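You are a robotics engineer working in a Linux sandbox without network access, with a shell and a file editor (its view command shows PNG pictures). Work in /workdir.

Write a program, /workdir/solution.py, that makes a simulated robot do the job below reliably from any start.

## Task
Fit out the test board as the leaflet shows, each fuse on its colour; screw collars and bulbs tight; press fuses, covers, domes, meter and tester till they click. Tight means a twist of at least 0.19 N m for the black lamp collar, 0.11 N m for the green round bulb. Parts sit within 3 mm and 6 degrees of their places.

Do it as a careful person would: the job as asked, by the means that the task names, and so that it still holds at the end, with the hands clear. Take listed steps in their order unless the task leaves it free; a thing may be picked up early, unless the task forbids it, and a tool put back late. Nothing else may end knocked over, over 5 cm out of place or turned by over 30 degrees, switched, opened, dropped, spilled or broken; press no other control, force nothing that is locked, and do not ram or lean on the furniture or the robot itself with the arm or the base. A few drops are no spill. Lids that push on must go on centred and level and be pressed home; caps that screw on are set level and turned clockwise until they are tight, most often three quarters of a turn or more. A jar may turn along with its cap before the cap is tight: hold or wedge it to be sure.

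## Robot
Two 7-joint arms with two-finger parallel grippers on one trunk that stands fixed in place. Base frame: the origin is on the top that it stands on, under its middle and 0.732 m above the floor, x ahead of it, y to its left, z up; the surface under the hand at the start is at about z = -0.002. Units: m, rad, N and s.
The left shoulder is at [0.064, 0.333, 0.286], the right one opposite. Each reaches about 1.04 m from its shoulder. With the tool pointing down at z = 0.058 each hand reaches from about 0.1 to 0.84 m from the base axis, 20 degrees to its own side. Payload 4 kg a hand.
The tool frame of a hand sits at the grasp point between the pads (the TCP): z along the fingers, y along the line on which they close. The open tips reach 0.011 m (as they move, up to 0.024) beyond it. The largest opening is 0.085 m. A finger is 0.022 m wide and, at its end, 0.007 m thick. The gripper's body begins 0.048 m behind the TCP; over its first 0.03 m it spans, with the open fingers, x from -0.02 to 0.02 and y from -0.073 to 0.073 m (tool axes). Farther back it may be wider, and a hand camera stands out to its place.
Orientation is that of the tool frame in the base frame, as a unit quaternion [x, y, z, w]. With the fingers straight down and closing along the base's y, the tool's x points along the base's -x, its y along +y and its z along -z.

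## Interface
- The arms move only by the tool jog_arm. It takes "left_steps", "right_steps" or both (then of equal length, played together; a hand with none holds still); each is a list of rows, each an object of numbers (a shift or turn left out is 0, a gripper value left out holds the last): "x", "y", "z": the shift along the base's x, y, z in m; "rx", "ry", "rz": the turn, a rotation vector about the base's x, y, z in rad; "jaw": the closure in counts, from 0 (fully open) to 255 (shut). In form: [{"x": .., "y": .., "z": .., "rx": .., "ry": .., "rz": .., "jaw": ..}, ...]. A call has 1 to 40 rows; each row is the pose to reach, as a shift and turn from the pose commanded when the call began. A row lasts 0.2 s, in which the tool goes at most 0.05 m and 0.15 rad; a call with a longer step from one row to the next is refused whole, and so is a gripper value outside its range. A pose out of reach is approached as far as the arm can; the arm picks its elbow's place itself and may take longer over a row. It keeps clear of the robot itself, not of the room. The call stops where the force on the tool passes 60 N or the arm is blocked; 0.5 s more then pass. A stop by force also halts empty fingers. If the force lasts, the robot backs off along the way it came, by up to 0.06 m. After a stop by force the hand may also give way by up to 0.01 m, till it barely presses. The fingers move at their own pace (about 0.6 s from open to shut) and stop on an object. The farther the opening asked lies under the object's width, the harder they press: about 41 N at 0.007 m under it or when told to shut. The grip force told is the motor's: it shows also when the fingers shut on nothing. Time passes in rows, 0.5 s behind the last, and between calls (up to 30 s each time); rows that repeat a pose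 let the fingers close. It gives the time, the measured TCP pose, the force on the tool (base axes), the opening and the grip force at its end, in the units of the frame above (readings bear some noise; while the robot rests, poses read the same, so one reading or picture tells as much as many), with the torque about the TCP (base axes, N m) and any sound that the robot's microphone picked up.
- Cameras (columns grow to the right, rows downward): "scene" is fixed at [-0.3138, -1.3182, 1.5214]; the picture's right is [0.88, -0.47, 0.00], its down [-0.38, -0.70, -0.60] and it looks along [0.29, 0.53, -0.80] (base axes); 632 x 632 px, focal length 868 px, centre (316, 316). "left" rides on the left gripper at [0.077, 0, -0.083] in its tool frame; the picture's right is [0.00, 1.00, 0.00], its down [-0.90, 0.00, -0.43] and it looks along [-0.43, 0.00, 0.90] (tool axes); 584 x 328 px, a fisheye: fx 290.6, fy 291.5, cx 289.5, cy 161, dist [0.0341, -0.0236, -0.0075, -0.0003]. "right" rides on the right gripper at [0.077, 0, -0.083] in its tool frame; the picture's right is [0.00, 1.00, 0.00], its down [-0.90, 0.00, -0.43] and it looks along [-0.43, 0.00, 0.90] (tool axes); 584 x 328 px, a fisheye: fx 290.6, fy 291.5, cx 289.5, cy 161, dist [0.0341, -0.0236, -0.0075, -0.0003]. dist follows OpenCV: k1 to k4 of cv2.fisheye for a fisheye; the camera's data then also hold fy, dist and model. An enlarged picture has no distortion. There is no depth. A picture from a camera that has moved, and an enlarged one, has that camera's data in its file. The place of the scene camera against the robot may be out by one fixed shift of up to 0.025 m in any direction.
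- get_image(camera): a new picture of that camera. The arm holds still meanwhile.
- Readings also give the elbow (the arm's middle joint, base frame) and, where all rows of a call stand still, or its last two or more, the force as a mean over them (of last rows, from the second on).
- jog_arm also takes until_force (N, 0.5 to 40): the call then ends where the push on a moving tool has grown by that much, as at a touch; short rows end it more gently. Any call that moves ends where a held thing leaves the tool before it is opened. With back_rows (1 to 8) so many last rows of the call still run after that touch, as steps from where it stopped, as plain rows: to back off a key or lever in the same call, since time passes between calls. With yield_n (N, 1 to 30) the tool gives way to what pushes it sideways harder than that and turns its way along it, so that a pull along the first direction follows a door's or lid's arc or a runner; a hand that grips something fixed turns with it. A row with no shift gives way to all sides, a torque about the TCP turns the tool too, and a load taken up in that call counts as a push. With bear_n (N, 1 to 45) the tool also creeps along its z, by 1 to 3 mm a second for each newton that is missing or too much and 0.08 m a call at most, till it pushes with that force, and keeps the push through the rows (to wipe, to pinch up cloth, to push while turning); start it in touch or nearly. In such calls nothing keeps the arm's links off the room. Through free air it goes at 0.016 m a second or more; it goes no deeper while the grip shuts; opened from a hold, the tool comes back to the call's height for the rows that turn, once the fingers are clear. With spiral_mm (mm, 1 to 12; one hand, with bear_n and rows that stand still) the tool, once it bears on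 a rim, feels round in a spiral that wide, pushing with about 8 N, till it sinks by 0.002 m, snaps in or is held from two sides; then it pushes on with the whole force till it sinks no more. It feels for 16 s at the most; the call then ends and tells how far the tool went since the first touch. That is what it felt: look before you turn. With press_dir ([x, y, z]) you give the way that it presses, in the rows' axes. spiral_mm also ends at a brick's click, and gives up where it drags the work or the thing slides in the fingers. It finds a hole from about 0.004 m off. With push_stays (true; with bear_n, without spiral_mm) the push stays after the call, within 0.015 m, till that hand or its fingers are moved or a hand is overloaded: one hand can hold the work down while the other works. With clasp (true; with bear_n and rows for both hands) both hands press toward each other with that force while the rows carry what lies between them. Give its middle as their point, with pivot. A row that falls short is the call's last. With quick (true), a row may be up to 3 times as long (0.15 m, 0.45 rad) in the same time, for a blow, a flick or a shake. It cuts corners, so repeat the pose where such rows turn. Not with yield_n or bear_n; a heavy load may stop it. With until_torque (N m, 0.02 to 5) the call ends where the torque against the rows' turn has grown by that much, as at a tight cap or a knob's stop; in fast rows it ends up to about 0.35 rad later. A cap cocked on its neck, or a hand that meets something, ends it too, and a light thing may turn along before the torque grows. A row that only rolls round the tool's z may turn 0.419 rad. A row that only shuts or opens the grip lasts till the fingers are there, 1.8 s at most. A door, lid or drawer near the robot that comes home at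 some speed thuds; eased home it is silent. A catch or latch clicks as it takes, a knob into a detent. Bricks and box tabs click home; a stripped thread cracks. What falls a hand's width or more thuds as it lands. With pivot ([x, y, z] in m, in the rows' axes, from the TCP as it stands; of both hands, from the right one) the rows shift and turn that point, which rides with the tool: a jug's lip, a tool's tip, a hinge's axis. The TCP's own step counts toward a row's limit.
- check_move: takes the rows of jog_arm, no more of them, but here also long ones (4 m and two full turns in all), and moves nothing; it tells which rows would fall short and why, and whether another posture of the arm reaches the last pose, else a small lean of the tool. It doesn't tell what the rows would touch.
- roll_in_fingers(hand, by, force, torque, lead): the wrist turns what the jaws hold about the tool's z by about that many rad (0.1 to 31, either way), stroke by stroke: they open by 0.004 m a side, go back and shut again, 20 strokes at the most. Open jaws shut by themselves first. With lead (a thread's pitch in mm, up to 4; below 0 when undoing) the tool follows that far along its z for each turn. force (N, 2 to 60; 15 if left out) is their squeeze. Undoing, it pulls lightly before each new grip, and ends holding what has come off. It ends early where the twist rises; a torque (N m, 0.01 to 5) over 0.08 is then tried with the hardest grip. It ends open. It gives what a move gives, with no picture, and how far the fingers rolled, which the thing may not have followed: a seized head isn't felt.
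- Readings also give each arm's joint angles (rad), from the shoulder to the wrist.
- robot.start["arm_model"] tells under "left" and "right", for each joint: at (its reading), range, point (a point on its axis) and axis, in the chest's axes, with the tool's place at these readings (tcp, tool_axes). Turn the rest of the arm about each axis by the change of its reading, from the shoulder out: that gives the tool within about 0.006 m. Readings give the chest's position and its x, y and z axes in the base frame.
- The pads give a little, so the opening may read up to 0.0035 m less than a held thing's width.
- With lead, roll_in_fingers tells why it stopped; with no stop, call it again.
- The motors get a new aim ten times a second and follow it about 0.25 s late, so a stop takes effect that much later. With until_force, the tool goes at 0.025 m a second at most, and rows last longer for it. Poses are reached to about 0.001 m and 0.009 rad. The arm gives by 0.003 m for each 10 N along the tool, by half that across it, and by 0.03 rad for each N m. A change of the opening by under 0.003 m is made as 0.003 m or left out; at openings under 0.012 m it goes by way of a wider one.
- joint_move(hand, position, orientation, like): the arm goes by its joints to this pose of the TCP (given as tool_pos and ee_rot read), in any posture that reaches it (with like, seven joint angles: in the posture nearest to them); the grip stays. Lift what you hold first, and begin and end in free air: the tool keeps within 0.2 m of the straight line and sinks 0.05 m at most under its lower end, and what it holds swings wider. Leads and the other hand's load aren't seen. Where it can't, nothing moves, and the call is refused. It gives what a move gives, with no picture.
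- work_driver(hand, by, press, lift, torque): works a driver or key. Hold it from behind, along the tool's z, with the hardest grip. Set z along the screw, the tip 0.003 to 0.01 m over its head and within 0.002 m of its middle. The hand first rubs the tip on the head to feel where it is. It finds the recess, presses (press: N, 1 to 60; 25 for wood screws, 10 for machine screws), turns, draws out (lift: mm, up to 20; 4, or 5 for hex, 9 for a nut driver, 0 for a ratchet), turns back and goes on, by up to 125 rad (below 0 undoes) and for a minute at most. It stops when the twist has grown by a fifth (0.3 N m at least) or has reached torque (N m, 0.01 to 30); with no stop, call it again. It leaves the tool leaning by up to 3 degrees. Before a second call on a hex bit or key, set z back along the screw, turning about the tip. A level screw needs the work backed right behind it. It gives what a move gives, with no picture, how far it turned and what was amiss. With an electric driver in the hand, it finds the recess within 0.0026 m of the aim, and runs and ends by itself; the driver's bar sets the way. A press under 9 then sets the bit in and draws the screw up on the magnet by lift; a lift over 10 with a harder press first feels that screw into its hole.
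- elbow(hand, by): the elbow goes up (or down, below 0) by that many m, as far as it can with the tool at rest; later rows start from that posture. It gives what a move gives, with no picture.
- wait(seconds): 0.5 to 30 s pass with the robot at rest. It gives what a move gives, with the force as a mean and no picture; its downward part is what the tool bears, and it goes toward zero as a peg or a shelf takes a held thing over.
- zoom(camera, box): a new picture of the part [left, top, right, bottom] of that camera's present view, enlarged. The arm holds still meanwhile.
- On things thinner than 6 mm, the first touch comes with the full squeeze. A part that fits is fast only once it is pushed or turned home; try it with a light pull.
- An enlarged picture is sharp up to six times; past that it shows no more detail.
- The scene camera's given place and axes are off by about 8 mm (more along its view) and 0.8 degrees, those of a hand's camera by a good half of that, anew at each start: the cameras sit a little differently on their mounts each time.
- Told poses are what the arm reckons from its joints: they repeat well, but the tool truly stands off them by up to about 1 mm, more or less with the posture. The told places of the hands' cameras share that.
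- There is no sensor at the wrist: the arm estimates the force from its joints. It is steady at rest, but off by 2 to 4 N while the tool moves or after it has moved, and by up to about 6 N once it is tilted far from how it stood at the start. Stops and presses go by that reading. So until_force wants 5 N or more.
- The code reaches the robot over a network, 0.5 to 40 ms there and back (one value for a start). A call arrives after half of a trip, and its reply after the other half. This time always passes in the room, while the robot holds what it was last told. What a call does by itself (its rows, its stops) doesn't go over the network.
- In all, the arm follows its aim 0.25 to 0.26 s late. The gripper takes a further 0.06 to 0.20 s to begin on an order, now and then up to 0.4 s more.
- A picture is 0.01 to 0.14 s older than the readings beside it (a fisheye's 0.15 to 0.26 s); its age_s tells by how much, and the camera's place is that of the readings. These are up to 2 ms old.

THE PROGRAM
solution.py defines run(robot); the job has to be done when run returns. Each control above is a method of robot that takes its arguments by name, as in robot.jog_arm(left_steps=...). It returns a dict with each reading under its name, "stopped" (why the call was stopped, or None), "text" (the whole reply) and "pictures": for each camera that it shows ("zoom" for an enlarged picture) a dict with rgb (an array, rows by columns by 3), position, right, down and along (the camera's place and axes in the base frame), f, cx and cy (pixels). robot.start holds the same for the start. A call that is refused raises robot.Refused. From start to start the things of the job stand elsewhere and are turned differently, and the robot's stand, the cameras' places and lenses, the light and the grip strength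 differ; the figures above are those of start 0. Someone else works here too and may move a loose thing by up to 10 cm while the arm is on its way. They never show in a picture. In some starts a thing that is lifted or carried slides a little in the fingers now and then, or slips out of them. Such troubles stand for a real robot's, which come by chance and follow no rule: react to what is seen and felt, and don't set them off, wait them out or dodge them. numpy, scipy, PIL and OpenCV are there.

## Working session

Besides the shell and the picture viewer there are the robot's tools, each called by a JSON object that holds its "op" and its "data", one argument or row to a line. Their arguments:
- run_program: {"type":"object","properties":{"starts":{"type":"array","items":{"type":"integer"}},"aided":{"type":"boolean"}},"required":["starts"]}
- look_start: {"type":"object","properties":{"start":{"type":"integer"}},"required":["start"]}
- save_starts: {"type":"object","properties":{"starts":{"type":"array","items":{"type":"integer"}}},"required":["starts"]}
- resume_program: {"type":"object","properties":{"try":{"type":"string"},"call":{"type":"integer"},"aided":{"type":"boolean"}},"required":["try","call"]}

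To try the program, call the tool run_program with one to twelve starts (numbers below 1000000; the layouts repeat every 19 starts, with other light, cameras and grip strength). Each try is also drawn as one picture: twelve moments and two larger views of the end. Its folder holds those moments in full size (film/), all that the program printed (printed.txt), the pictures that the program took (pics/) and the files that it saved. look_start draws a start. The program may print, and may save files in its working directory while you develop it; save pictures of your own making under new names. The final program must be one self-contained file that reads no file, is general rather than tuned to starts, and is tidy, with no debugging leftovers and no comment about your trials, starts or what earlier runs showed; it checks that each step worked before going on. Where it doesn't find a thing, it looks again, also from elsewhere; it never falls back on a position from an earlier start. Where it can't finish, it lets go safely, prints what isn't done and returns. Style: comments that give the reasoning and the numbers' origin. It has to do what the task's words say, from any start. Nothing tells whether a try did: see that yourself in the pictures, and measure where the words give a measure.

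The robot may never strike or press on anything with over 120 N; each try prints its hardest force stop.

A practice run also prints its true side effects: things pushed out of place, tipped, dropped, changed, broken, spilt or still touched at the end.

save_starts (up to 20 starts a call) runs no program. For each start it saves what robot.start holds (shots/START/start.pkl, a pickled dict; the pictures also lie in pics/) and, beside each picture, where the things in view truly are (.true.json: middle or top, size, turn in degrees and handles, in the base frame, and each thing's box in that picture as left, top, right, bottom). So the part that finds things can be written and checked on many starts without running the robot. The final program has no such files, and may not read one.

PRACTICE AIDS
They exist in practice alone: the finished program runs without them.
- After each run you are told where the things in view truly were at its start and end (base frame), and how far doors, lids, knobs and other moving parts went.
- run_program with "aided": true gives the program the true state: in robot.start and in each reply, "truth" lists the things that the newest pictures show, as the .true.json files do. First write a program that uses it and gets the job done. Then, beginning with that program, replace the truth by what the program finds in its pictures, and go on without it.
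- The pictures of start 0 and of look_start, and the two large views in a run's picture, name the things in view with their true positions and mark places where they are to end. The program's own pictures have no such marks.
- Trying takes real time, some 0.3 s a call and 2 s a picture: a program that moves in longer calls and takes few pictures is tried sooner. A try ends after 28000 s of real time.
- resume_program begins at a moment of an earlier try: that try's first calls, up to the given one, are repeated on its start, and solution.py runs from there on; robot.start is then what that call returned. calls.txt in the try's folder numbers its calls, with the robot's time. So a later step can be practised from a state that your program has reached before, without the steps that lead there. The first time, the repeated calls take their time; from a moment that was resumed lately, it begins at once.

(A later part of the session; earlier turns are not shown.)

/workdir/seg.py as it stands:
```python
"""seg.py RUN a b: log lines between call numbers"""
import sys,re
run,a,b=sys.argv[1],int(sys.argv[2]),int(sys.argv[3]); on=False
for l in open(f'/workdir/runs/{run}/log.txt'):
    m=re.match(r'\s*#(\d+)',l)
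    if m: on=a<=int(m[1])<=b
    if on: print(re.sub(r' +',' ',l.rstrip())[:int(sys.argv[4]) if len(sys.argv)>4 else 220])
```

{"op": "run_program", "data": {
  "starts": [201,202,203,204,205,206,207,208,209,210,211,212]
}}

```text
start 201: the program ran to its end; ended at 1136 s after 528 calls; force stops 0; side effects: none; picture: runs/034_start201/film.png
truly, at the start (base frame, m): porcelain tumbler switch middle [0.695, 0.259, 0.013], turned 137.0 degrees; porcelain lamp holder middle [0.457, -0.491, 0.008], turned -78.0 degrees; porcelain tumbler switch middle [0.229, 0.135, 0.013], turned 110.0 degrees; porcelain lamp holder middle [0.54, -0.419, 0.008], turned 16.0 degrees; red cartridge fuse middle [0.16, 0.353, 0.004], turned -145.0 degrees; yellow cartridge fuse middle [0.157, -0.127, 0.004], turned -48.0 degrees; blue cartridge fuse middle [0.141, 0.257, 0.004], turned 119.0 degrees; porcelain fuse cover middle [0.502, 0.085, 0.009], turned -170.0 degrees; porcelain fuse cover middle [0.307, 0.107, 0.009], turned -174.0 degrees; porcelain fuse cover middle [0.306, 0.24, 0.009], turned -51.0 degrees; brown switch dome middle [0.49, 0.26, 0.006], turned -68.0 degrees; brown switch dome middle [0.246, -0.524, 0.006], turned 82.0 degrees; square volt meter middle [0.487, -0.072, 0.009], turned 88.0 degrees; orange socket tester middle [0.523, -0.607, 0.015], turned -108.0 degrees; black lamp collar middle [0.135, -0.528, 0.008], turned -107.0 degrees; black lamp collar middle [0.441, -0.608, 0.008], turned -56.0 degrees
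truly, at the end (base frame, m): porcelain tumbler switch middle [0.301, -0.271, 0.037], turned -89.0 degrees; porcelain lamp holder middle [0.405, -0.27, 0.032], turned -6.0 degrees; porcelain tumbler switch middle [0.301, -0.185, 0.037], turned 91.0 degrees; porcelain lamp holder middle [0.404, -0.184, 0.032], turned 71.0 degrees; red cartridge fuse middle [0.299, 0.017, 0.03], turned -90.0 degrees; yellow cartridge fuse middle [0.299, -0.041, 0.03], turned 90.0 degrees; blue cartridge fuse middle [0.3, -0.099, 0.03], turned -90.0 degrees; porcelain fuse cover middle [0.298, 0.017, 0.033], turned 91.0 degrees; porcelain fuse cover middle [0.299, -0.041, 0.033], turned 91.0 degrees; porcelain fuse cover middle [0.299, -0.099, 0.033], turned -89.0 degrees; brown switch dome middle [0.3, -0.185, 0.03], turned -126.0 degrees; brown switch dome middle [0.301, -0.271, 0.03], turned -171.0 degrees; square volt meter middle [0.403, 0.003, 0.028], turned -89.0 degrees; orange socket tester middle [0.404, -0.082, 0.037], turned -90.0 degrees; black lamp collar middle [0.405, -0.27, 0.032], turned -60.0 degrees; black lamp collar middle [0.404, -0.184, 0.032], turned -7.0 degrees
Trying again: the red fuse does not sit as it should
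Trying again: the lamp holder is not where it was
The board is fitted out.

start 202: the program ran to its end; ended at 1186 s after 564 calls; force stops 0; side effects: none; picture: runs/034_start202/film.png
truly, at the start (base frame, m): porcelain tumbler switch middle [0.483, -0.097, 0.011], turned -134.0 degrees; porcelain lamp holder middle [0.157, -0.343, 0.006], turned -143.0 degrees; porcelain tumbler switch middle [0.597, 0.154, 0.011], turned 134.0 degrees; porcelain lamp holder middle [0.286, -0.503, 0.006], turned -4.0 degrees; red cartridge fuse middle [0.358, 0.132, 0.001], turned -88.0 degrees; yellow cartridge fuse middle [0.456, 0.105, 0.001], turned 121.0 degrees; blue cartridge fuse middle [0.163, -0.092, 0.001], turned -133.0 degrees; porcelain fuse cover middle [0.577, 0.074, 0.006], turned 114.0 degrees; porcelain fuse cover middle [0.162, 0.155, 0.006], turned 152.0 degrees; porcelain fuse cover middle [0.501, 0.371, 0.006], turned -133.0 degrees; brown switch dome middle [0.338, 0.233, 0.003], turned 108.0 degrees; brown switch dome middle [0.508, -0.656, 0.003], turned 70.0 degrees; square volt meter middle [0.501, -0.009, 0.007], turned 98.0 degrees; orange socket tester middle [0.19, -0.227, 0.012], turned -19.0 degrees; black lamp collar middle [0.479, -0.539, 0.005], turned -138.0 degrees; black lamp collar middle [0.162, -0.544, 0.005], turned 124.0 degrees
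truly, at the end (base frame, m): porcelain tumbler switch middle [0.283, -0.293, 0.035], turned -89.0 degrees; porcelain lamp holder middle [0.387, -0.291, 0.03], turned 49.0 degrees; porcelain tumbler switch middle [0.281, -0.208, 0.035], turned 92.0 degrees; porcelain lamp holder middle [0.385, -0.205, 0.03], turned 67.0 degrees; red cartridge fuse middle [0.277, -0.005, 0.027], turned -89.0 degrees; yellow cartridge fuse middle [0.278, -0.063, 0.027], turned 91.0 degrees; blue cartridge fuse middle [0.279, -0.121, 0.027], turned -89.0 degrees; porcelain fuse cover middle [0.277, -0.005, 0.03], turned 91.0 degrees; porcelain fuse cover middle [0.278, -0.063, 0.03], turned 91.0 degrees; porcelain fuse cover middle [0.279, -0.121, 0.03], turned 91.0 degrees; brown switch dome middle [0.282, -0.293, 0.027], turned 48.0 degrees; brown switch dome middle [0.281, -0.207, 0.027], turned 174.0 degrees; square volt meter middle [0.381, -0.018, 0.025], turned -89.0 degrees; orange socket tester middle [0.383, -0.103, 0.034], turned -89.0 degrees; black lamp collar middle [0.385, -0.205, 0.029], turned -87.0 degrees; black lamp collar middle [0.386, -0.291, 0.029], turned 135.0 degrees
Trying again: this cover belongs on another fuse
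Trying again: this cover belongs on another fuse
Trying again: the lamp collar does not go in
Trying again: the bulb does not sit in the fingers as it should
Trying again: the bulb does not sit in the fingers as it should
The board is fitted out.

start 203: the program ran to its end; ended at 985 s after 449 calls; force stops 0; side effects: none; picture: runs/034_start203/film.png
truly, at the start (base frame, m): porcelain tumbler switch middle [0.405, 0.074, 0.016], turned -169.0 degrees; porcelain lamp holder middle [0.151, -0.468, 0.011], turned 60.0 degrees; porcelain tumbler switch middle [0.433, 0.326, 0.016], turned -121.0 degrees; porcelain lamp holder middle [0.289, -0.527, 0.011], turned 41.0 degrees; red cartridge fuse middle [0.075, 0.097, 0.007], turned 79.0 degrees; yellow cartridge fuse middle [0.402, 0.161, 0.007], turned -157.0 degrees; blue cartridge fuse middle [0.545, 0.092, 0.007], turned 101.0 degrees; porcelain fuse cover middle [0.225, 0.17, 0.012], turned 3.0 degrees; porcelain fuse cover middle [0.314, 0.139, 0.012], turned -78.0 degrees; porcelain fuse cover middle [0.365, 0.257, 0.012], turned -17.0 degrees; brown switch dome middle [0.227, 0.3, 0.009], turned 152.0 degrees; brown switch dome middle [0.206, -0.581, 0.009], turned -136.0 degrees; square volt meter middle [0.297, 0.057, 0.012], turned -162.0 degrees; orange socket tester middle [0.486, -0.338, 0.018], turned -15.0 degrees; black lamp collar middle [0.5, -0.589, 0.011], turned 19.0 degrees; black lamp collar middle [0.635, -0.567, 0.011], turned 166.0 degrees
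truly, at the end (base frame, m): porcelain tumbler switch middle [0.294, -0.231, 0.04], turned 99.0 degrees; porcelain lamp holder middle [0.41, -0.299, 0.035], turned 127.0 degrees; porcelain tumbler switch middle [0.307, -0.315, 0.04], turned 99.0 degrees; porcelain lamp holder middle [0.396, -0.214, 0.035], turned 109.0 degrees; yellow cartridge fuse middle [0.271, -0.088, 0.033], turned 99.0 degrees; blue cartridge fuse middle [0.28, -0.145, 0.033], turned 99.0 degrees; porcelain fuse cover middle [0.262, -0.031, 0.036], turned -81.0 degrees; porcelain fuse cover middle [0.271, -0.088, 0.036], turned -81.0 degrees; porcelain fuse cover middle [0.28, -0.145, 0.036], turned -81.0 degrees; brown switch dome middle [0.294, -0.23, 0.033], turned 146.0 degrees; brown switch dome middle [0.307, -0.315, 0.033], turned -149.0 degrees; square volt meter middle [0.367, -0.029, 0.031], turned -81.0 degrees; orange socket tester middle [0.381, -0.113, 0.04], turned -81.0 degrees; black lamp collar middle [0.41, -0.299, 0.035], turned 54.0 degrees; black lamp collar middle [0.396, -0.214, 0.035], turned -143.0 degrees; green round bulb middle [0.41, -0.299, 0.063], turned 21.0 degrees
The board is fitted out.

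start 204: the program ran to its end; ended at 1048 s after 477 calls; force stops 0; side effects: none; picture: runs/034_start204/film.png
truly, at the start (base frame, m): porcelain tumbler switch middle [0.503, -0.124, 0.015], turned -161.0 degrees; porcelain lamp holder middle [0.466, -0.191, 0.01], turned -85.0 degrees; porcelain tumbler switch middle [0.576, 0.292, 0.015], turned 71.0 degrees; porcelain lamp holder middle [0.497, -0.48, 0.01], turned -61.0 degrees; red cartridge fuse middle [0.492, 0.322, 0.006], turned -37.0 degrees; yellow cartridge fuse middle [0.124, 0.225, 0.006], turned 26.0 degrees; blue cartridge fuse middle [0.312, 0.417, 0.006], turned 127.0 degrees; porcelain fuse cover middle [0.669, 0.171, 0.011], turned -17.0 degrees; porcelain fuse cover middle [0.427, 0.393, 0.011], turned 76.0 degrees; porcelain fuse cover middle [0.238, 0.397, 0.011], turned -5.0 degrees; brown switch dome middle [0.497, 0.231, 0.008], turned 160.0 degrees; brown switch dome middle [0.186, -0.396, 0.008], turned -67.0 degrees; square volt meter middle [0.512, 0.003, 0.011], turned -144.0 degrees; orange socket tester middle [0.138, 0.007, 0.017], turned -125.0 degrees; black lamp collar middle [0.412, -0.461, 0.01], turned -17.0 degrees; black lamp collar middle [0.113, -0.078, 0.01], turned -142.0 degrees
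truly, at the end (base frame, m): porcelain tumbler switch middle [0.27, -0.121, 0.039], turned 80.0 degrees; porcelain lamp holder middle [0.389, -0.057, 0.034], turned -87.0 degrees; porcelain tumbler switch middle [0.287, -0.036, 0.039], turned -101.0 degrees; porcelain lamp holder middle [0.372, -0.14, 0.034], turned -19.0 degrees; red cartridge fuse middle [0.328, 0.162, 0.032], turned -101.0 degrees; yellow cartridge fuse middle [0.316, 0.105, 0.032], turned 79.0 degrees; blue cartridge fuse middle [0.305, 0.048, 0.032], turned 79.0 degrees; porcelain fuse cover middle [0.327, 0.162, 0.035], turned -101.0 degrees; porcelain fuse cover middle [0.316, 0.105, 0.035], turned 79.0 degrees; porcelain fuse cover middle [0.304, 0.048, 0.035], turned -101.0 degrees; brown switch dome middle [0.287, -0.036, 0.032], turned 98.0 degrees; brown switch dome middle [0.27, -0.12, 0.032], turned 177.0 degrees; square volt meter middle [0.426, 0.127, 0.03], turned -101.0 degrees; orange socket tester middle [0.41, 0.043, 0.038], turned -101.0 degrees; black lamp collar middle [0.389, -0.056, 0.034], turned 33.0 degrees; black lamp collar middle [0.372, -0.141, 0.034], turned 165.0 degrees
Trying again: this cover belongs on another fuse
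Trying again: this cover belongs on another fuse
Trying again: this cover belongs on another fuse
The board is fitted out.

start 205: the program ran to its end; ended at 1011 s after 452 calls; force stops 0; side effects: none; picture: runs/034_start205/film.png
truly, at the start (base frame, m): porcelain tumbler switch middle [0.115, -0.236, 0.012], turned 54.0 degrees; porcelain lamp holder middle [0.476, -0.654, 0.007], turned -66.0 degrees; porcelain tumbler switch middle [0.106, -0.068, 0.012], turned 110.0 degrees; porcelain lamp holder middle [0.41, -0.726, 0.007], turned -35.0 degrees; red cartridge fuse middle [0.17, 0.086, 0.002], turned -79.0 degrees; yellow cartridge fuse middle [0.441, -0.011, 0.002], turned -36.0 degrees; blue cartridge fuse middle [0.385, 0.114, 0.002], turned 50.0 degrees; porcelain fuse cover middle [0.102, 0.098, 0.007], turned 177.0 degrees; porcelain fuse cover middle [0.264, -0.005, 0.007], turned 71.0 degrees; porcelain fuse cover middle [0.36, 0.054, 0.007], turned -95.0 degrees; brown switch dome middle [0.514, -0.127, 0.004], turned -85.0 degrees; brown switch dome middle [0.482, -0.85, 0.004], turned -9.0 degrees; square volt meter middle [0.475, -0.29, 0.008], turned 176.0 degrees; orange socket tester middle [0.158, -0.434, 0.013], turned 115.0 degrees; black lamp collar middle [0.478, -0.374, 0.006], turned -63.0 degrees; black lamp collar middle [0.213, -0.754, 0.006], turned -115.0 degrees
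truly, at the end (base frame, m): porcelain tumbler switch middle [0.25, -0.417, 0.036], turned -94.0 degrees; porcelain lamp holder middle [0.355, -0.423, 0.031], turned 75.0 degrees; porcelain tumbler switch middle [0.243, -0.502, 0.036], turned -95.0 degrees; porcelain lamp holder middle [0.348, -0.51, 0.031], turned -27.0 degrees; red cartridge fuse middle [0.267, -0.215, 0.028], turned -94.0 degrees; yellow cartridge fuse middle [0.262, -0.272, 0.028], turned 86.0 degrees; blue cartridge fuse middle [0.258, -0.33, 0.028], turned 86.0 degrees; porcelain fuse cover middle [0.266, -0.214, 0.031], turned 85.0 degrees; porcelain fuse cover middle [0.261, -0.272, 0.031], turned 85.0 degrees; porcelain fuse cover middle [0.257, -0.33, 0.031], turned -95.0 degrees; brown switch dome middle [0.244, -0.502, 0.028], turned -172.0 degrees; brown switch dome middle [0.25, -0.416, 0.028], turned 60.0 degrees; square volt meter middle [0.368, -0.238, 0.026], turned -95.0 degrees; orange socket tester middle [0.362, -0.322, 0.035], turned -95.0 degrees; black lamp collar middle [0.347, -0.51, 0.03], turned -87.0 degrees; black lamp collar middle [0.354, -0.424, 0.03], turned -62.0 degrees
Trying again: this cover belongs on another fuse
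The board is fitted out.

start 206: the program ran to its end; ended at 1092 s after 493 calls; force stops 0; side effects: none; picture: runs/034_start206/film.png
truly, at the start (base frame, m): porcelain tumbler switch middle [0.543, 0.449, 0.015], turned 69.0 degrees; porcelain lamp holder middle [0.452, -0.503, 0.01], turned -167.0 degrees; porcelain tumbler switch middle [0.097, 0.087, 0.015], turned -88.0 degrees; porcelain lamp holder middle [0.607, -0.459, 0.01], turned 142.0 degrees; red cartridge fuse middle [0.367, 0.463, 0.006], turned -3.0 degrees; yellow cartridge fuse middle [0.194, -0.194, 0.006], turned -160.0 degrees; blue cartridge fuse middle [0.085, 0.159, 0.006], turned -13.0 degrees; porcelain fuse cover middle [0.427, 0.266, 0.011], turned 109.0 degrees; porcelain fuse cover middle [0.248, 0.183, 0.011], turned -114.0 degrees; porcelain fuse cover middle [0.457, 0.176, 0.011], turned 7.0 degrees; brown switch dome middle [0.186, 0.365, 0.008], turned 173.0 degrees; brown switch dome middle [0.251, -0.45, 0.008], turned -108.0 degrees; square volt meter middle [0.517, -0.047, 0.011], turned 123.0 degrees; orange socket tester middle [0.55, -0.243, 0.017], turned 115.0 degrees; black lamp collar middle [0.227, -0.577, 0.01], turned 48.0 degrees; black lamp collar middle [0.574, -0.374, 0.01], turned -16.0 degrees
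truly, at the end (base frame, m): porcelain tumbler switch middle [0.302, -0.144, 0.039], turned -81.0 degrees; porcelain lamp holder middle [0.418, -0.213, 0.034], turned -62.0 degrees; porcelain tumbler switch middle [0.316, -0.229, 0.039], turned -82.0 degrees; porcelain lamp holder middle [0.404, -0.128, 0.034], turned 173.0 degrees; red cartridge fuse middle [0.271, 0.056, 0.032], turned -81.0 degrees; yellow cartridge fuse middle [0.281, -0.001, 0.032], turned -81.0 degrees; blue cartridge fuse middle [0.289, -0.059, 0.032], turned -81.0 degrees; porcelain fuse cover middle [0.271, 0.056, 0.035], turned 99.0 degrees; porcelain fuse cover middle [0.28, -0.002, 0.035], turned 99.0 degrees; porcelain fuse cover middle [0.289, -0.059, 0.035], turned 99.0 degrees; brown switch dome middle [0.302, -0.144, 0.032], turned -102.0 degrees; brown switch dome middle [0.315, -0.229, 0.032], turned -27.0 degrees; square volt meter middle [0.376, 0.057, 0.029], turned -82.0 degrees; orange socket tester middle [0.39, -0.027, 0.038], turned -81.0 degrees; black lamp collar middle [0.405, -0.128, 0.034], turned 128.0 degrees; black lamp collar middle [0.418, -0.213, 0.034], turned 5.0 degrees
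Trying again: the yellow fuse is not where it was
Trying again: this cover belongs on another fuse
Trying again: this cover belongs on another fuse
The board is fitted out.

start 207: the program ran to its end; ended at 1155 s after 534 calls; force stops 0; side effects: none; picture: runs/034_start207/film.png
truly, at the start (base frame, m): porcelain tumbler switch middle [0.139, -0.25, 0.02], turned 151.0 degrees; porcelain lamp holder middle [0.033, -0.919, 0.015], turned -92.0 degrees; porcelain tumbler switch middle [0.24, -0.336, 0.02], turned 40.0 degrees; porcelain lamp holder middle [0.021, -0.819, 0.015], turned 176.0 degrees; red cartridge fuse middle [0.335, -0.322, 0.01], turned -117.0 degrees; yellow cartridge fuse middle [0.369, -0.237, 0.01], turned 104.0 degrees; blue cartridge fuse middle [0.187, -0.14, 0.01], turned 106.0 degrees; porcelain fuse cover middle [0.427, -0.581, 0.015], turned 73.0 degrees; porcelain fuse cover middle [0.405, -0.345, 0.015], turned 178.0 degrees; porcelain fuse cover middle [0.309, -0.153, 0.015], turned -74.0 degrees; brown switch dome middle [0.566, -0.438, 0.012], turned 165.0 degrees; brown switch dome middle [0.32, -1.046, 0.012], turned -96.0 degrees; square volt meter middle [0.428, -0.673, 0.016], turned 10.0 degrees; orange socket tester middle [0.505, -1.018, 0.021], turned -85.0 degrees; black lamp collar middle [0.439, -1.091, 0.014], turned -8.0 degrees; black lamp collar middle [0.171, -1.06, 0.014], turned 64.0 degrees
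truly, at the end (base frame, m): porcelain tumbler switch middle [0.182, -0.742, 0.044], turned 84.0 degrees; porcelain lamp holder middle [0.286, -0.753, 0.039], turned -79.0 degrees; porcelain tumbler switch middle [0.19, -0.656, 0.044], turned -96.0 degrees; porcelain lamp holder middle [0.295, -0.667, 0.039], turned -153.0 degrees; red cartridge fuse middle [0.212, -0.455, 0.036], turned -96.0 degrees; yellow cartridge fuse middle [0.206, -0.513, 0.036], turned 84.0 degrees; blue cartridge fuse middle [0.2, -0.57, 0.036], turned 84.0 degrees; porcelain fuse cover middle [0.212, -0.455, 0.039], turned -96.0 degrees; porcelain fuse cover middle [0.206, -0.513, 0.039], turned -96.0 degrees; porcelain fuse cover middle [0.2, -0.57, 0.039], turned -96.0 degrees; brown switch dome middle [0.191, -0.656, 0.036], turned 113.0 degrees; brown switch dome middle [0.182, -0.741, 0.036], turned -83.0 degrees; square volt meter middle [0.314, -0.481, 0.034], turned -96.0 degrees; orange socket tester middle [0.306, -0.565, 0.043], turned -96.0 degrees; black lamp collar middle [0.285, -0.752, 0.038], turned -45.0 degrees; black lamp collar middle [0.294, -0.667, 0.038], turned 85.0 degrees
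Trying again: this cover belongs on another fuse
Trying again: the bulb does not sit in the fingers as it should
The board is fitted out.

start 208: the program ran to its end; ended at 1176 s after 537 calls; force stops 0; side effects: none; picture: runs/034_start208/film.png
truly, at the start (base frame, m): porcelain tumbler switch middle [0.494, 0.048, 0.017], turned 49.0 degrees; porcelain lamp holder middle [0.379, -0.59, 0.012], turned 171.0 degrees; porcelain tumbler switch middle [0.328, 0.265, 0.017], turned 39.0 degrees; porcelain lamp holder middle [0.102, -0.226, 0.012], turned -115.0 degrees; red cartridge fuse middle [0.415, 0.235, 0.007], turned 32.0 degrees; yellow cartridge fuse middle [0.116, 0.248, 0.007], turned -49.0 degrees; blue cartridge fuse middle [0.107, 0.024, 0.007], turned 0.0 degrees; porcelain fuse cover middle [0.172, -0.109, 0.012], turned -177.0 degrees; porcelain fuse cover middle [0.581, 0.153, 0.012], turned 90.0 degrees; porcelain fuse cover middle [0.411, 0.132, 0.012], turned 112.0 degrees; brown switch dome middle [0.506, 0.265, 0.009], turned 172.0 degrees; brown switch dome middle [0.287, -0.563, 0.009], turned -111.0 degrees; square volt meter middle [0.248, 0.154, 0.013], turned 73.0 degrees; orange socket tester middle [0.515, -0.156, 0.018], turned 83.0 degrees; black lamp collar middle [0.712, -0.531, 0.011], turned 105.0 degrees; black lamp collar middle [0.512, -0.636, 0.011], turned 51.0 degrees
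truly, at the end (base frame, m): porcelain tumbler switch middle [0.318, -0.305, 0.041], turned -81.0 degrees; porcelain lamp holder middle [0.409, -0.204, 0.036], turned -125.0 degrees; porcelain tumbler switch middle [0.306, -0.22, 0.041], turned -81.0 degrees; porcelain lamp holder middle [0.421, -0.289, 0.036], turned -73.0 degrees; red cartridge fuse middle [0.277, -0.019, 0.033], turned -82.0 degrees; yellow cartridge fuse middle [0.285, -0.077, 0.033], turned -82.0 degrees; blue cartridge fuse middle [0.293, -0.134, 0.033], turned 98.0 degrees; porcelain fuse cover middle [0.276, -0.019, 0.036], turned 98.0 degrees; porcelain fuse cover middle [0.284, -0.077, 0.036], turned 98.0 degrees; porcelain fuse cover middle [0.293, -0.134, 0.036], turned 98.0 degrees; brown switch dome middle [0.318, -0.304, 0.033], turned 104.0 degrees; brown switch dome middle [0.305, -0.219, 0.033], turned 1.0 degrees; square volt meter middle [0.381, -0.019, 0.031], turned -82.0 degrees; orange socket tester middle [0.394, -0.103, 0.04], turned -82.0 degrees; black lamp collar middle [0.408, -0.204, 0.035], turned 158.0 degrees; black lamp collar middle [0.421, -0.289, 0.035], turned 90.0 degrees
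Trying again: the yellow fuse is not where it was
Trying again: this cover belongs on another fuse
Trying again: this cover belongs on another fuse
Trying again: the tester does not sit as it should
The board is fitted out.

start 209: the program ran to its end; ended at 976 s after 466 calls; force stops 0; side effects: board bulb is still touched; picture: runs/034_start209/film.png
truly, at the start (base frame, m): porcelain tumbler switch middle [0.432, 0.023, 0.016], turned -7.0 degrees; porcelain lamp holder middle [0.081, -0.424, 0.011], turned -74.0 degrees; porcelain tumbler switch middle [0.257, -0.05, 0.016], turned 76.0 degrees; porcelain lamp holder middle [0.141, -0.833, 0.011], turned 19.0 degrees; red cartridge fuse middle [0.033, -0.132, 0.007], turned 97.0 degrees; yellow cartridge fuse middle [0.175, -0.092, 0.007], turned 133.0 degrees; blue cartridge fuse middle [0.024, -0.086, 0.007], turned 94.0 degrees; porcelain fuse cover middle [0.426, -0.315, 0.012], turned -91.0 degrees; porcelain fuse cover middle [0.528, -0.155, 0.012], turned 41.0 degrees; porcelain fuse cover middle [0.099, 0.087, 0.012], turned 114.0 degrees; brown switch dome middle [0.279, 0.039, 0.009], turned 41.0 degrees; brown switch dome middle [0.341, -0.748, 0.009], turned 118.0 degrees; square volt meter middle [0.589, -0.045, 0.012], turned -169.0 degrees; orange socket tester middle [0.264, -0.844, 0.018], turned -110.0 degrees; black lamp collar middle [0.152, -0.67, 0.011], turned 49.0 degrees; black lamp collar middle [0.496, -0.751, 0.011], turned -15.0 degrees
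truly, at the end (base frame, m): porcelain tumbler switch middle [0.219, -0.405, 0.04], turned -89.0 degrees; porcelain lamp holder middle [0.325, -0.489, 0.035], turned -30.0 degrees; porcelain tumbler switch middle [0.22, -0.492, 0.04], turned -89.0 degrees; porcelain lamp holder middle [0.323, -0.404, 0.035], turned 79.0 degrees; yellow cartridge fuse middle [0.217, -0.261, 0.033], turned -89.0 degrees; porcelain fuse cover middle [0.216, -0.203, 0.036], turned -89.0 degrees; porcelain fuse cover middle [0.217, -0.261, 0.036], turned -89.0 degrees; porcelain fuse cover middle [0.218, -0.319, 0.036], turned 91.0 degrees; brown switch dome middle [0.22, -0.491, 0.033], turned -62.0 degrees; brown switch dome middle [0.219, -0.405, 0.033], turned 114.0 degrees; square volt meter middle [0.32, -0.216, 0.03], turned -89.0 degrees; orange socket tester middle [0.322, -0.301, 0.039], turned -89.0 degrees; black lamp collar middle [0.324, -0.489, 0.035], turned 91.0 degrees; black lamp collar middle [0.323, -0.403, 0.035], turned 10.0 degrees; green round bulb middle [0.06, -0.705, 0.379], turned -112.0 degrees; green round bulb middle [0.049, -0.558, 0.015], turned -88.0 degrees
Trying again: this cover belongs on another fuse
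Trying again: the lamp holder is not where it was
Trying again: the bulb does not sit in the fingers as it should
Trying again: the bulb does not sit in the fingers as it should
Trying again: no bulb can be got at
Trying again: no bulb can be got at
Trying again: no bulb can be got at
Trying again: no bulb can be got at
Trying again: no bulb can be got at
Trying again: no bulb can be got at
Trying again: no bulb can be got at
Trying again: no bulb can be got at
Trying again: no bulb can be got at
Trying again: no bulb can be got at
Trying again: no bulb can be got at
Trying again: no bulb can be got at
Trying again: no bulb can be got at
Trying again: no bulb can be got at
Trying again: no bulb can be got at
Trying again: no bulb can be got at
Trying again: no bulb can be got at
Trying again: no bulb can be got at
Trying again: no bulb can be got at
Trying again: no bulb can be got at
Trying again: no bulb can be got at
Trying again: no bulb can be got at
Giving up: a bulb could not be found or fitted
Not done: bulb, bulb

start 210: the program ran to its end; ended at 1085 s after 489 calls; force stops 0; side effects: none; picture: runs/034_start210/film.png
truly, at the start (base frame, m): porcelain tumbler switch middle [0.635, 0.357, 0.014], turned 134.0 degrees; porcelain lamp holder middle [0.459, -0.32, 0.009], turned 91.0 degrees; porcelain tumbler switch middle [0.689, 0.169, 0.014], turned 13.0 degrees; porcelain lamp holder middle [0.404, -0.428, 0.009], turned -80.0 degrees; red cartridge fuse middle [0.443, 0.555, 0.004], turned 97.0 degrees; yellow cartridge fuse middle [0.349, 0.388, 0.004], turned -134.0 degrees; blue cartridge fuse middle [0.185, 0.173, 0.004], turned 158.0 degrees; porcelain fuse cover middle [0.452, 0.345, 0.009], turned -103.0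 degrees; porcelain fuse cover middle [0.369, 0.48, 0.009], turned -125.0 degrees; porcelain fuse cover middle [0.677, 0.502, 0.009], turned -118.0 degrees; brown switch dome middle [0.514, 0.452, 0.006], turned 110.0 degrees; brown switch dome middle [0.248, -0.399, 0.006], turned -97.0 degrees; square volt meter middle [0.592, 0.27, 0.01], turned 88.0 degrees; orange socket tester middle [0.062, -0.212, 0.015], turned -118.0 degrees; black lamp collar middle [0.314, -0.313, 0.008], turned -140.0 degrees; black lamp collar middle [0.519, 0.005, 0.008], turned -86.0 degrees
truly, at the end (base frame, m): porcelain tumbler switch middle [0.31, 0.025, 0.038], turned 79.0 degrees; porcelain lamp holder middle [0.413, 0.007, 0.033], turned 147.0 degrees; porcelain tumbler switch middle [0.295, -0.059, 0.038], turned -101.0 degrees; porcelain lamp holder middle [0.397, -0.078, 0.033], turned -18.0 degrees; red cartridge fuse middle [0.348, 0.224, 0.03], turned 79.0 degrees; yellow cartridge fuse middle [0.337, 0.167, 0.03], turned -101.0 degrees; blue cartridge fuse middle [0.327, 0.11, 0.03], turned 79.0 degrees; porcelain fuse cover middle [0.347, 0.224, 0.033], turned -101.0 degrees; porcelain fuse cover middle [0.337, 0.167, 0.033], turned 79.0 degrees; porcelain fuse cover middle [0.326, 0.11, 0.033], turned -101.0 degrees; brown switch dome middle [0.31, 0.026, 0.03], turned 25.0 degrees; brown switch dome middle [0.295, -0.059, 0.03], turned -80.0 degrees; square volt meter middle [0.447, 0.191, 0.028], turned -101.0 degrees; orange socket tester middle [0.432, 0.107, 0.037], turned -101.0 degrees; black lamp collar middle [0.397, -0.078, 0.032], turned -110.0 degrees; black lamp collar middle [0.413, 0.007, 0.032], turned -84.0 degrees
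Trying again: the lamp holder is not where it was
The board is fitted out.

start 211: the program ran to its end; ended at 1145 s after 540 calls; force stops 0; side effects: none; picture: runs/034_start211/film.png
truly, at the start (base frame, m): porcelain tumbler switch middle [0.457, 0.16, 0.012], turned -180.0 degrees; porcelain lamp holder middle [0.298, -0.479, 0.007], turned -163.0 degrees; porcelain tumbler switch middle [0.477, 0.252, 0.012], turned -152.0 degrees; porcelain lamp holder middle [0.416, -0.581, 0.007], turned -142.0 degrees; red cartridge fuse middle [0.121, 0.217, 0.003], turned -129.0 degrees; yellow cartridge fuse middle [0.12, 0.092, 0.003], turned 165.0 degrees; blue cartridge fuse middle [0.534, 0.147, 0.003], turned -167.0 degrees; porcelain fuse cover middle [0.503, 0.006, 0.008], turned -126.0 degrees; porcelain fuse cover middle [0.317, 0.44, 0.008], turned -103.0 degrees; porcelain fuse cover middle [0.332, 0.31, 0.008], turned 156.0 degrees; brown switch dome middle [0.585, 0.239, 0.005], turned 30.0 degrees; brown switch dome middle [0.506, -0.323, 0.005], turned 123.0 degrees; square volt meter middle [0.33, 0.174, 0.008], turned 27.0 degrees; orange socket tester middle [0.468, -0.201, 0.014], turned -51.0 degrees; black lamp collar middle [0.088, -0.215, 0.007], turned -142.0 degrees; black lamp collar middle [0.104, -0.435, 0.007], turned -126.0 degrees
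truly, at the end (base frame, m): porcelain tumbler switch middle [0.285, -0.113, 0.036], turned 87.0 degrees; porcelain lamp holder middle [0.386, -0.202, 0.031], turned -80.0 degrees; porcelain tumbler switch middle [0.281, -0.198, 0.036], turned 88.0 degrees; porcelain lamp holder middle [0.388, -0.116, 0.031], turned -87.0 degrees; blue cartridge fuse middle [0.287, -0.026, 0.029], turned 88.0 degrees; porcelain fuse cover middle [0.291, 0.09, 0.032], turned -92.0 degrees; porcelain fuse cover middle [0.289, 0.032, 0.032], turned 88.0 degrees; porcelain fuse cover middle [0.287, -0.026, 0.032], turned 88.0 degrees; brown switch dome middle [0.284, -0.112, 0.029], turned -22.0 degrees; brown switch dome middle [0.281, -0.198, 0.029], turned 167.0 degrees; square volt meter middle [0.395, 0.071, 0.027], turned -92.0 degrees; orange socket tester middle [0.392, -0.014, 0.036], turned -92.0 degrees; black lamp collar middle [0.388, -0.116, 0.031], turned 130.0 degrees; black lamp collar middle [0.385, -0.202, 0.031], turned -61.0 degrees; green round bulb middle [0.388, -0.116, 0.059], turned 117.0 degrees; green round bulb middle [0.385, -0.202, 0.059], turned -26.0 degrees
Trying again: this cover belongs on another fuse
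Trying again: this cover belongs on another fuse
Trying again: the lamp holder has slid too far in the fingers
The board is fitted out.

start 212: the program ran to its end; ended at 1117 s after 539 calls; force stops 0; side effects: none; picture: runs/034_start212/film.png
truly, at the start (base frame, m): porcelain tumbler switch middle [0.425, -0.586, 0.012], turned 35.0 degrees; porcelain lamp holder middle [0.387, -1.059, 0.007], turned -171.0 degrees; porcelain tumbler switch middle [0.506, -0.303, 0.012], turned -124.0 degrees; porcelain lamp holder middle [0.228, -1.0, 0.007], turned -100.0 degrees; red cartridge fuse middle [0.166, -0.228, 0.003], turned 64.0 degrees; yellow cartridge fuse middle [0.439, -0.226, 0.003], turned -74.0 degrees; blue cartridge fuse middle [0.234, -0.179, 0.003], turned 84.0 degrees; porcelain fuse cover middle [0.305, -0.311, 0.007], turned 97.0 degrees; porcelain fuse cover middle [0.423, -0.124, 0.007], turned -143.0 degrees; porcelain fuse cover middle [0.052, -0.198, 0.007], turned -14.0 degrees; brown switch dome middle [0.452, -0.492, 0.004], turned -15.0 degrees; brown switch dome middle [0.183, -1.14, 0.004], turned -38.0 degrees; square volt meter middle [0.547, -0.475, 0.008], turned -73.0 degrees; orange socket tester middle [0.32, -0.986, 0.013], turned 141.0 degrees; black lamp collar middle [-0.028, -1.034, 0.006], turned -77.0 degrees; black lamp collar middle [0.083, -0.915, 0.006], turned 156.0 degrees
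truly, at the end (base frame, m): porcelain tumbler switch middle [0.195, -0.744, 0.036], turned 86.0 degrees; porcelain lamp holder middle [0.298, -0.751, 0.031], turned 178.0 degrees; porcelain tumbler switch middle [0.2, -0.659, 0.036], turned 86.0 degrees; porcelain lamp holder middle [0.305, -0.667, 0.031], turned -82.0 degrees; red cartridge fuse middle [0.218, -0.457, 0.029], turned -95.0 degrees; yellow cartridge fuse middle [0.213, -0.515, 0.029], turned -95.0 degrees; blue cartridge fuse middle [0.208, -0.572, 0.029], turned 85.0 degrees; porcelain fuse cover middle [0.217, -0.457, 0.032], turned 86.0 degrees; porcelain fuse cover middle [0.213, -0.515, 0.032], turned -95.0 degrees; porcelain fuse cover middle [0.208, -0.572, 0.032], turned 85.0 degrees; brown switch dome middle [0.201, -0.658, 0.029], turned -74.0 degrees; brown switch dome middle [0.194, -0.744, 0.029], turned 47.0 degrees; square volt meter middle [0.32, -0.48, 0.026], turned -95.0 degrees; orange socket tester middle [0.314, -0.565, 0.035], turned -94.0 degrees; black lamp collar middle [0.298, -0.752, 0.031], turned -42.0 degrees; black lamp collar middle [0.305, -0.666, 0.031], turned -168.0 degrees
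Trying again: this cover belongs on another fuse
Trying again: this cover belongs on another fuse
Trying again: this cover belongs on another fuse
The board is fitted out.
```

```bash
cd /workdir && python3 brief.py '034*' | grep -v "cover belongs\|^#[0-9]* \(collar\|holder\) . 0 .*z-\?[0-4]\.[0-9]* *\(b6. \)*\(roll12\....T\)\?\( b6.\)*$" | cut -c1-260; python3 seg.py 034_start209 436 470 160 | grep -v "zoom\|identify" | head -60
```

```text
034_start201: H +met84 +dom72 +cov98 +cov95 +swi77. +swi88 H +tes9 +bul81 +dom7 +bul86 +hol86 +hol93 +col89 +col87 H +cov99 +fus0 +fus0 +fus0
#115 red fuse R 27 2.41 2.16 to [-52 150.] z10.04 z9.95 !red fuse does not sit as it should
#338 holder R 0 0.11 0.11 to [ 52 -52.] s0 !holder is not where it was H +hol0
#401 collar R 9 0.48 0.66 to [ 52 -138.] z3.78 roll12.758T
#429 bulb R 63 0.96 3.3 to [ 52 -138.] REF REF z6.22 roll9.634T
#464 bulb R 128 5.53 2.68 to None. +bul0
#484 bulb R 54 1.25 2.94 to [ 52 -52.] REF z6.89 roll9.617T !cpu 73 real 1437
034_start202: H +met95 +cov98 +cov87 +dom66 +cov96 +fus73 +swi75 +swi83 +fus74 +fus79 H +tes87 +col84 +dom87 +bul72. +bul71*. +hol0 +hol0. +col0
#170 cover L 0 1.77 0.04 to [-52 34.]..... z0.46 <snap@22>
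#341 holder L 18 1.94 1.17 to [ 52 -138.] REF b69 z0.06
#388 collar R 9 0.49 0.62 to [ 52 -138.] b68 z10.06 b69 z10.15 b66 z10.24 b68 z12.57 z35.55 !collar does not go in
#417 collar R 24 0 1.49 to None REF REF. +col0
#448 bulb R 63 2.33 4.15 to [ 52 -52.] !bulb does not sit in fingers as it should
#463 bulb R 63 0 4.14 to [ 52 -138.] h67 !bulb does not sit in fingers as it should
#466 bulb R 63 0 0.75 to None. +bul0
#477 bulb R 36 2.2 1.92 to [ 52 -52.] z6.63 roll9.564T
#508 bulb R 89 0.99 0.73 to None. +bul0
#526 bulb R 63 0.79 3.3 to [ 52 -138.] z0.88 b68 b68 roll9.076T !cpu 95 real 1535
034_start203: H +met82 +cov95 +cov98 +bul75 +dom82 +cov99. +swi76 +swi79 +fus78 +fus88 +fus75 H +tes85 +col85 +bul65. +dom0. +col0. +hol0 +hol0
#194 switch L 0 0.7 0.72 to [ -52 -138.] b66 z0.61
#325 holder R 18 1.01 1.06 to [ 52 -138.] h68 b68 z-0.5
#378 bulb R 54 1.24 2.85 to [ 52 -52.] REF z7.08 roll9.634T
#412 bulb R 63 0.93 3.3 to [ 52 -138.] z5.98 b69 roll9.896T !cpu 71 real 1311
034_start204: H +met92 +cov92 +cov97 +dom72 +cov98 +swi8 +fus8 +fus78 H +col8 +dom78 +bul75 +bul77 +swi75 +hol89 +hol9 H +tes0. +col0 +fus0
#405 bulb L 54 2.35 2.91 to [ 52 -138.] b68 b66 z7.04 roll9.721T
#442 bulb L 54 1.76 3.03 to [ 52 -52.] z6.43 roll9.791T !cpu 72 real 1358
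034_start205: H +dom81 +cov97 +cov92. +swi87 +fus76 +fus78 H +dom95 +tes87 +bul89 +bul76 +hol78 +hol86 +col82 H +met9 +col89. +cov0. +swi0 +fus0
#78 blue fuse L 0 0.77 0.25 to [-52 34.]..... z7.25 <snap@22>
#99 yellow fuse L 0 0.52 0.37 to [-52 92.] s62 s60 z6.41 <snap@22>
#165 cover L 9 1.91 0.51 to [-52 150.] h69 z1.28 <snap@22>
#208 switch R 27 1.42 2.17 to [-52 -52.]..... h68 z-0.22
#264 meter R 0 0.03 0.19 to [ 52 135.] z1.33 <snap@40>
#382 bulb R 36 2.22 1.95 to [ 52 -52.] REF z6.34 roll9.634T
#416 bulb R 63 0.77 3.31 to [ 52 -138.].. z7.02 roll10.35T !cpu 69 real 1298
034_start206: H +met97 +dom84 +cov98 +cov89 +cov99 +swi77 +fus84 +fus75.. H +tes87 +bul86 +col89 +dom63 +hol84 +col87 +hol93 +fus0 +bul9* H. +swi0
#81 red fuse L 0 0.81 0.24 to [-52 150.]........ z6.83 <snap@22>
#105 yellow fuse L 0 0.01 0.37 to [-52 92.] s6 !yellow fuse is not where it was H +fus0
#254 dome R 9 1.2 0.85 to [ -52 -138.] z1.8 <snap@40>
#284 dome R 9 0.63 0.95 to [-52 -52.] z1.54 <snap@40>
#422 bulb R 54 1.33 2.84 to [ 52 -52.] z5.59 roll9.285T
#455 bulb R 63 2.98 3.31 to [ 52 -138.] REF z6.21 roll9.809T !cpu 80 real 1402
034_start207: H +dom84 +cov6 +cov95 +cov94. +fus79 +fus73 +swi83 +swi82 +fus74 +met84 H +col85 +bul77 +dom91 +col8. +hol0. +hol0 H. +bul0. H +tes0
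#130 cover R 0 0.04 0.21 to [-52 34.]..... z1.41 <snap@22>
#213 switch R 27 1.42 2.19 to [ -52 -138.] h69 b68 z0.34
#378 collar R 9 0.49 0.65 to [ 52 -52.] z3.37 roll12.584T
#406 collar R 27 1.43 1.73 to [ 52 -138.] z3.86 roll12.915T
#436 bulb R 54 1.24 2.94 to [ 52 -52.] s68 REF b57 b59 z8.14 roll9.564T
#470 bulb R 63 2.9 3.95 to [ 52 -138.] h64 !bulb does not sit in fingers as it should
#485 bulb R 63 0 0.93 to None. +bul0
#496 bulb R 27 2.67 1.49 to [ 52 -138.] REF REF z7.36 roll9.111T b64 !cpu 115 real 1503
034_start208: H +tes72 +met78 +cov86 +cov99 +cov99 +dom73 +swi81 +swi85 +fus83 +fus78 H +col87 +bul87 +bul82 +dom72. +col0. +hol0 H. +hol0 +fus0
#81 yellow fuse R 18 3.22 1.13 to [-52 92.] s7 !yellow fuse is not where it was H...... +fus0
#173 cover R 0 0 0.25 to [-52 150.] z15.61 z1.46 <snap@22>
#323 tester L 9 0.08 0.69 to [52 50.] z10.26 !tester does not sit as it should H +tes87*
#394 holder L 9 1.79 0.69 to [ 52 -138.] b68 z-0.48
#462 bulb R 63 0.77 3.38 to [ 52 -52.] z5.65 roll9.18T
#496 bulb L 36 5.53 2.44 to [ 52 -138.] REF z7.52 roll9.529T !cpu 88 real 1500
034_start209: H +met8 +dom65 +cov92. +swi8 +fus87 +fus88 +swi82 +fus78 H +col87 +tes81 +dom9 +bul84 +col85. +hol0 +hol0. +bul94* H. +cov0 H.. H. +cov0
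#71 yellow fuse L 0 0.81 0.26 to [-52 92.] s65 s68 z7.32 <snap@22>
#115 blue fuse L 18 3.29 2.23 to [-52 34.]..... z6.82 <snap@30>
#334 holder R 0 0.01 0.1 to [ 52 -52.] s0 !holder is not where it was H +hol0
#363 holder R 36 1.89 1.96 to [ 52 -138.]..... z1.23
#420 bulb R 9 1.37 0.55 to [ 52 -52.]........ h66 !bulb does not sit in fingers as it should
#440 bulb R 8 0 0.41 to [ 52 -138.] !bulb does not sit in fingers as it should !no bulb can be got at!!!!!!!!!!!!!!!!!!!!! !NOTE giving up a bulb could not be found or fitted !cpu 127 real 1350
034_start210: H +met91 +cov0 +cov98 +dom74 +cov99 +swi83 +swi78 +fus73 +col87 +fus77 H +tes88 +col89 +bul8 +dom64 +hol0 +hol0 H. +bul0 +fus0
#65 red fuse L 0 0.04 0.15 to [-52 150.]........ z6.11 <snap@22>
#337 holder R 0 0.01 0.01 to [ 52 -138.] s0 !holder is not where it was H +hol0
#414 bulb R 63 0.79 3.37 to [ 52 -52.] z6.97 roll9.285T
#447 bulb L 63 4.51 3.36 to [ 52 -138.] REF z6.4 roll9.617T !cpu 67 real 1340
034_start211: H +met87 +dom85 +cov98 +cov87 +cov99 +swi83 +swi83 +fus82 +fus84 +fus8. H +tes81 +col85 +col88. +bul0. +dom0. +hol0. +hol0.. H. +bul85*
#173 cover L 0 1.8 0.07 to [-52 92.]..... z0.15 <snap@22>
#328 holder R 0 0.01 0.01 to [ 52 -138.] h68 !holder has slid too far in fingers
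#343 holder R 27 0 1.47 to None REF h68. +hol0
#371 collar L 9 1.39 0.62 to [ 52 -52.] z3.1 roll12.252T
#404 collar R 27 2.12 1.72 to [ 52 -138.].. b68 z13.23 b69 z4.33 roll12.758T
#440 bulb R 63 0.85 3.35 to [ 52 -52.] z6.29 roll9.407T
#475 bulb L 89 1.44 0.64 to None. +bul0
#499 bulb L 45 1.71 2.85 to [ 52 -138.] REF z19.7 z7.04 roll9.652T !cpu 89 real 1503
034_start212: H +met91 +dom87 +cov96 +cov99 +cov83 +swi76 +swi79 +fus82 +fus82 +fus72 H +tes8 +dom89. +bul0. +col0. +hol0. +hol0. +col0 H H.. H..... H. +bul0
#108 red fuse R 27 3.42 1.63 to [-52 150.]........ z7.08 <snap@30>
#161 cover R 0 0 0.05 to None h69. +cov0
#200 cover R 0 0 0.15 to None. +cov0
#244 cover R 36 3.06 1.91 to [-52 34.]................. z1.25 <snap@22>
#307 dome R 0 0.04 0.33 to [-52 -52.] z0.9 <snap@40>
#334 dome R 27 1.43 2.12 to [ -52 -138.].. z1.21 <snap@22>
#471 bulb R 54 1.22 2.93 to [ 52 -52.].. REF b64 b63 z8.08 roll9.46T
#506 bulb R 63 1.35 3.97 to [ 52 -138.] b65 z6.93 roll9.111T b69 !cpu 96 real 1477
 in hand 0.81 [ -0. -0.38 -0.26 -0.79 -22.55 -0.15]
 board 0.72 [ 0.54 0.47 -0.19]
 #437 910.3 jog_arm r {'rows': 4, 'dz': -38.9} [ 321.6 -400.9 120. ] F [1.5, 1.4, 0.0] Tz 0.0 w 44.9 42.0
 in hand 0.66 [ 0.99 -0.21 0.12 1.21 -97.16 -0.18]
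SETBACK the bulb does not sit in the fingers as it should
CHECKPOINT 438 cpu 92 real 1242
 #439 911.9 jog_arm r {'rows': 2, 'dz': 0.0} [ 321.8 -400.9 120.1] F [1.5, 1.3, 0.0] Tz -0.01 w 44.9 42.0
 #440 913.4 jog_arm r {'rows': 5, 'dz': 70.0} [ 321.1 -400.6 190.4] F [1.1, 2.4, -0.4] Tz 0.03 w 44.9 41.7
== bulb right lean 8 cost 0 0.41 to [ 52. -138.]
 #441 916.2 joint_move r {} [ 321.7 -488.5 159. ] F [1.4, 4.6, 0.2] Tz -0.05 w 44.9 42.1
 in hand 0.74 [ 0.38 -0.33 0.19 -0.9 -51.25 -0.3 ]
SETBACK the bulb does not sit in the fingers as it should
CHECKPOINT 442 cpu 93 real 1251
 #443 917.8 jog_arm r {'rows': 2, 'dz': 0.0} [ 321.8 -488.3 159.1] F [1.4, 4.6, 0.3] Tz -0.04 w 44.9 42.2
SETBACK no bulb can be got at
CHECKPOINT 443 cpu 94 real 1254
 #444 920.2 jog_arm r {'rows': 2, 'dz': 0.0} [ 321.8 -488.3 159.1] F [1.5, 4.6, 0.3] Tz -0.06 w 44.9 42.2
SETBACK no bulb can be got at
CHECKPOINT 444 cpu 96 real 1258
 #445 922.7 jog_arm r {'rows': 2, 'dz': 0.0} [ 321.8 -488.3 159.1] F [1.4, 4.6, 0.3] Tz -0.05 w 44.9 41.8
SETBACK no bulb can be got at
CHECKPOINT 445 cpu 97 real 1262
 #446 925.2 jog_arm r {'rows': 2, 'dz': 0.0} [ 321.8 -488.3 159.1] F [1.5, 4.5, 0.3] Tz -0.07 w 44.9 42.2
SETBACK no bulb can be got at
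CHECKPOINT 446 cpu 99 real 1267
 #447 927.7 jog_arm r {'rows': 2, 'dz': 0.0} [ 321.8 -488.3 159.1] F [1.4, 4.5, 0.3] Tz -0.07 w 44.9 41.7
SETBACK no bulb can be got at
CHECKPOINT 447 cpu 101 real 1271
 #448 930.2 jog_arm r {'rows': 2, 'dz': 0.0} [ 321.8 -488.3 159.1] F [1.4, 4.5, 0.3] Tz -0.06 w 44.9 42.3
SETBACK no bulb can be got at
CHECKPOINT 448 cpu 102 real 1275
 #449 932.7 jog_arm r {'rows': 2, 'dz': 0.0} [ 321.8 -488.3 159.1] F [1.4, 4.5, 0.3] Tz -0.06 w 44.9 41.4
SETBACK no bulb can be got at
CHECKPOINT 449 cpu 104 real 1280
 #450 935.2 jog_arm r {'rows': 2, 'dz': 0.0} [ 321.8 -488.3 159.1] F [1.5, 4.5, 0.3] Tz -0.05 w 44.9 41.8
SETBACK no bulb can be got at
CHECKPOINT 450 cpu 105 real 1285
 #451 937.7 jog_arm r {'rows': 2, 'dz': 0.0} [ 321.8 -488.3 159.1] F [1.5, 4.4, 0.2] Tz -0.05 w 44.9 42.4
SETBACK no bulb can be got at
CHECKPOINT 451 cpu 107 real 1289
 #452 940.2 jog_arm r {'rows': 2, 'dz': 0.0} [ 321.8 -488.3 159.1] F [1.4, 4.4, 0.2] Tz -0.06 w 44.9 41.8
SETBACK no bulb can be got at
CHECKPOINT 452 cpu 109 real 1293
 #453 942.7 jog_arm r {'rows': 2, 'dz': 0.0} [ 321.8 -488.3 159.1] F [1.5, 4.5, 0.1] Tz -0.06 w 44.9 41.9
SETBACK no bulb can be got at
CHECKPOINT 453 cpu 110 real 1297
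 #454 945.1 jog_arm r {'rows': 2, 'dz': 0.0} [ 321.8 -488.3 159.1] F [1.5, 4.5, 0.1] Tz -0.06 w 44.9 42.0
SETBACK no bulb can be got at
CHECKPOINT 454 cpu 112 real 1301
 #455 947.5 jog_arm r {'rows': 2, 'dz': 0.0} [ 321.8 -488.3 159.1] F [1.5, 4.5, 0.2] Tz -0.06 w 44.9 41.1
SETBACK no bulb can be got at
CHECKPOINT 455 cpu 113 real 1305
 #456 950.0 jog_arm r {'rows': 2, 'dz': 0.0} [ 321.8 -488.3 159.1] F [1.5, 4.5, 0.4] Tz -0.06 w 44.9 41.5
SETBACK no bulb can be got at
CHECKPOINT 456 cpu 115 real 1309
 #457 952.5 jog_arm r {'rows': 2, 'dz': 0.0} [ 321.8 -488.3 159.1] F [1.5, 4.5, 0.4] Tz -0.06 w 44.9 41.8
SETBACK no bulb can be got at
CHECKPOINT 457 cpu 116 real 1313
 #458 955.0 jog_arm r {'rows': 2, 'dz': 0.0} [ 321.8 -488.3 159.1] F [1.6, 4.5, 0.3] Tz -0.06 w 44.9 41.5
SETBACK no bulb can be got at
```

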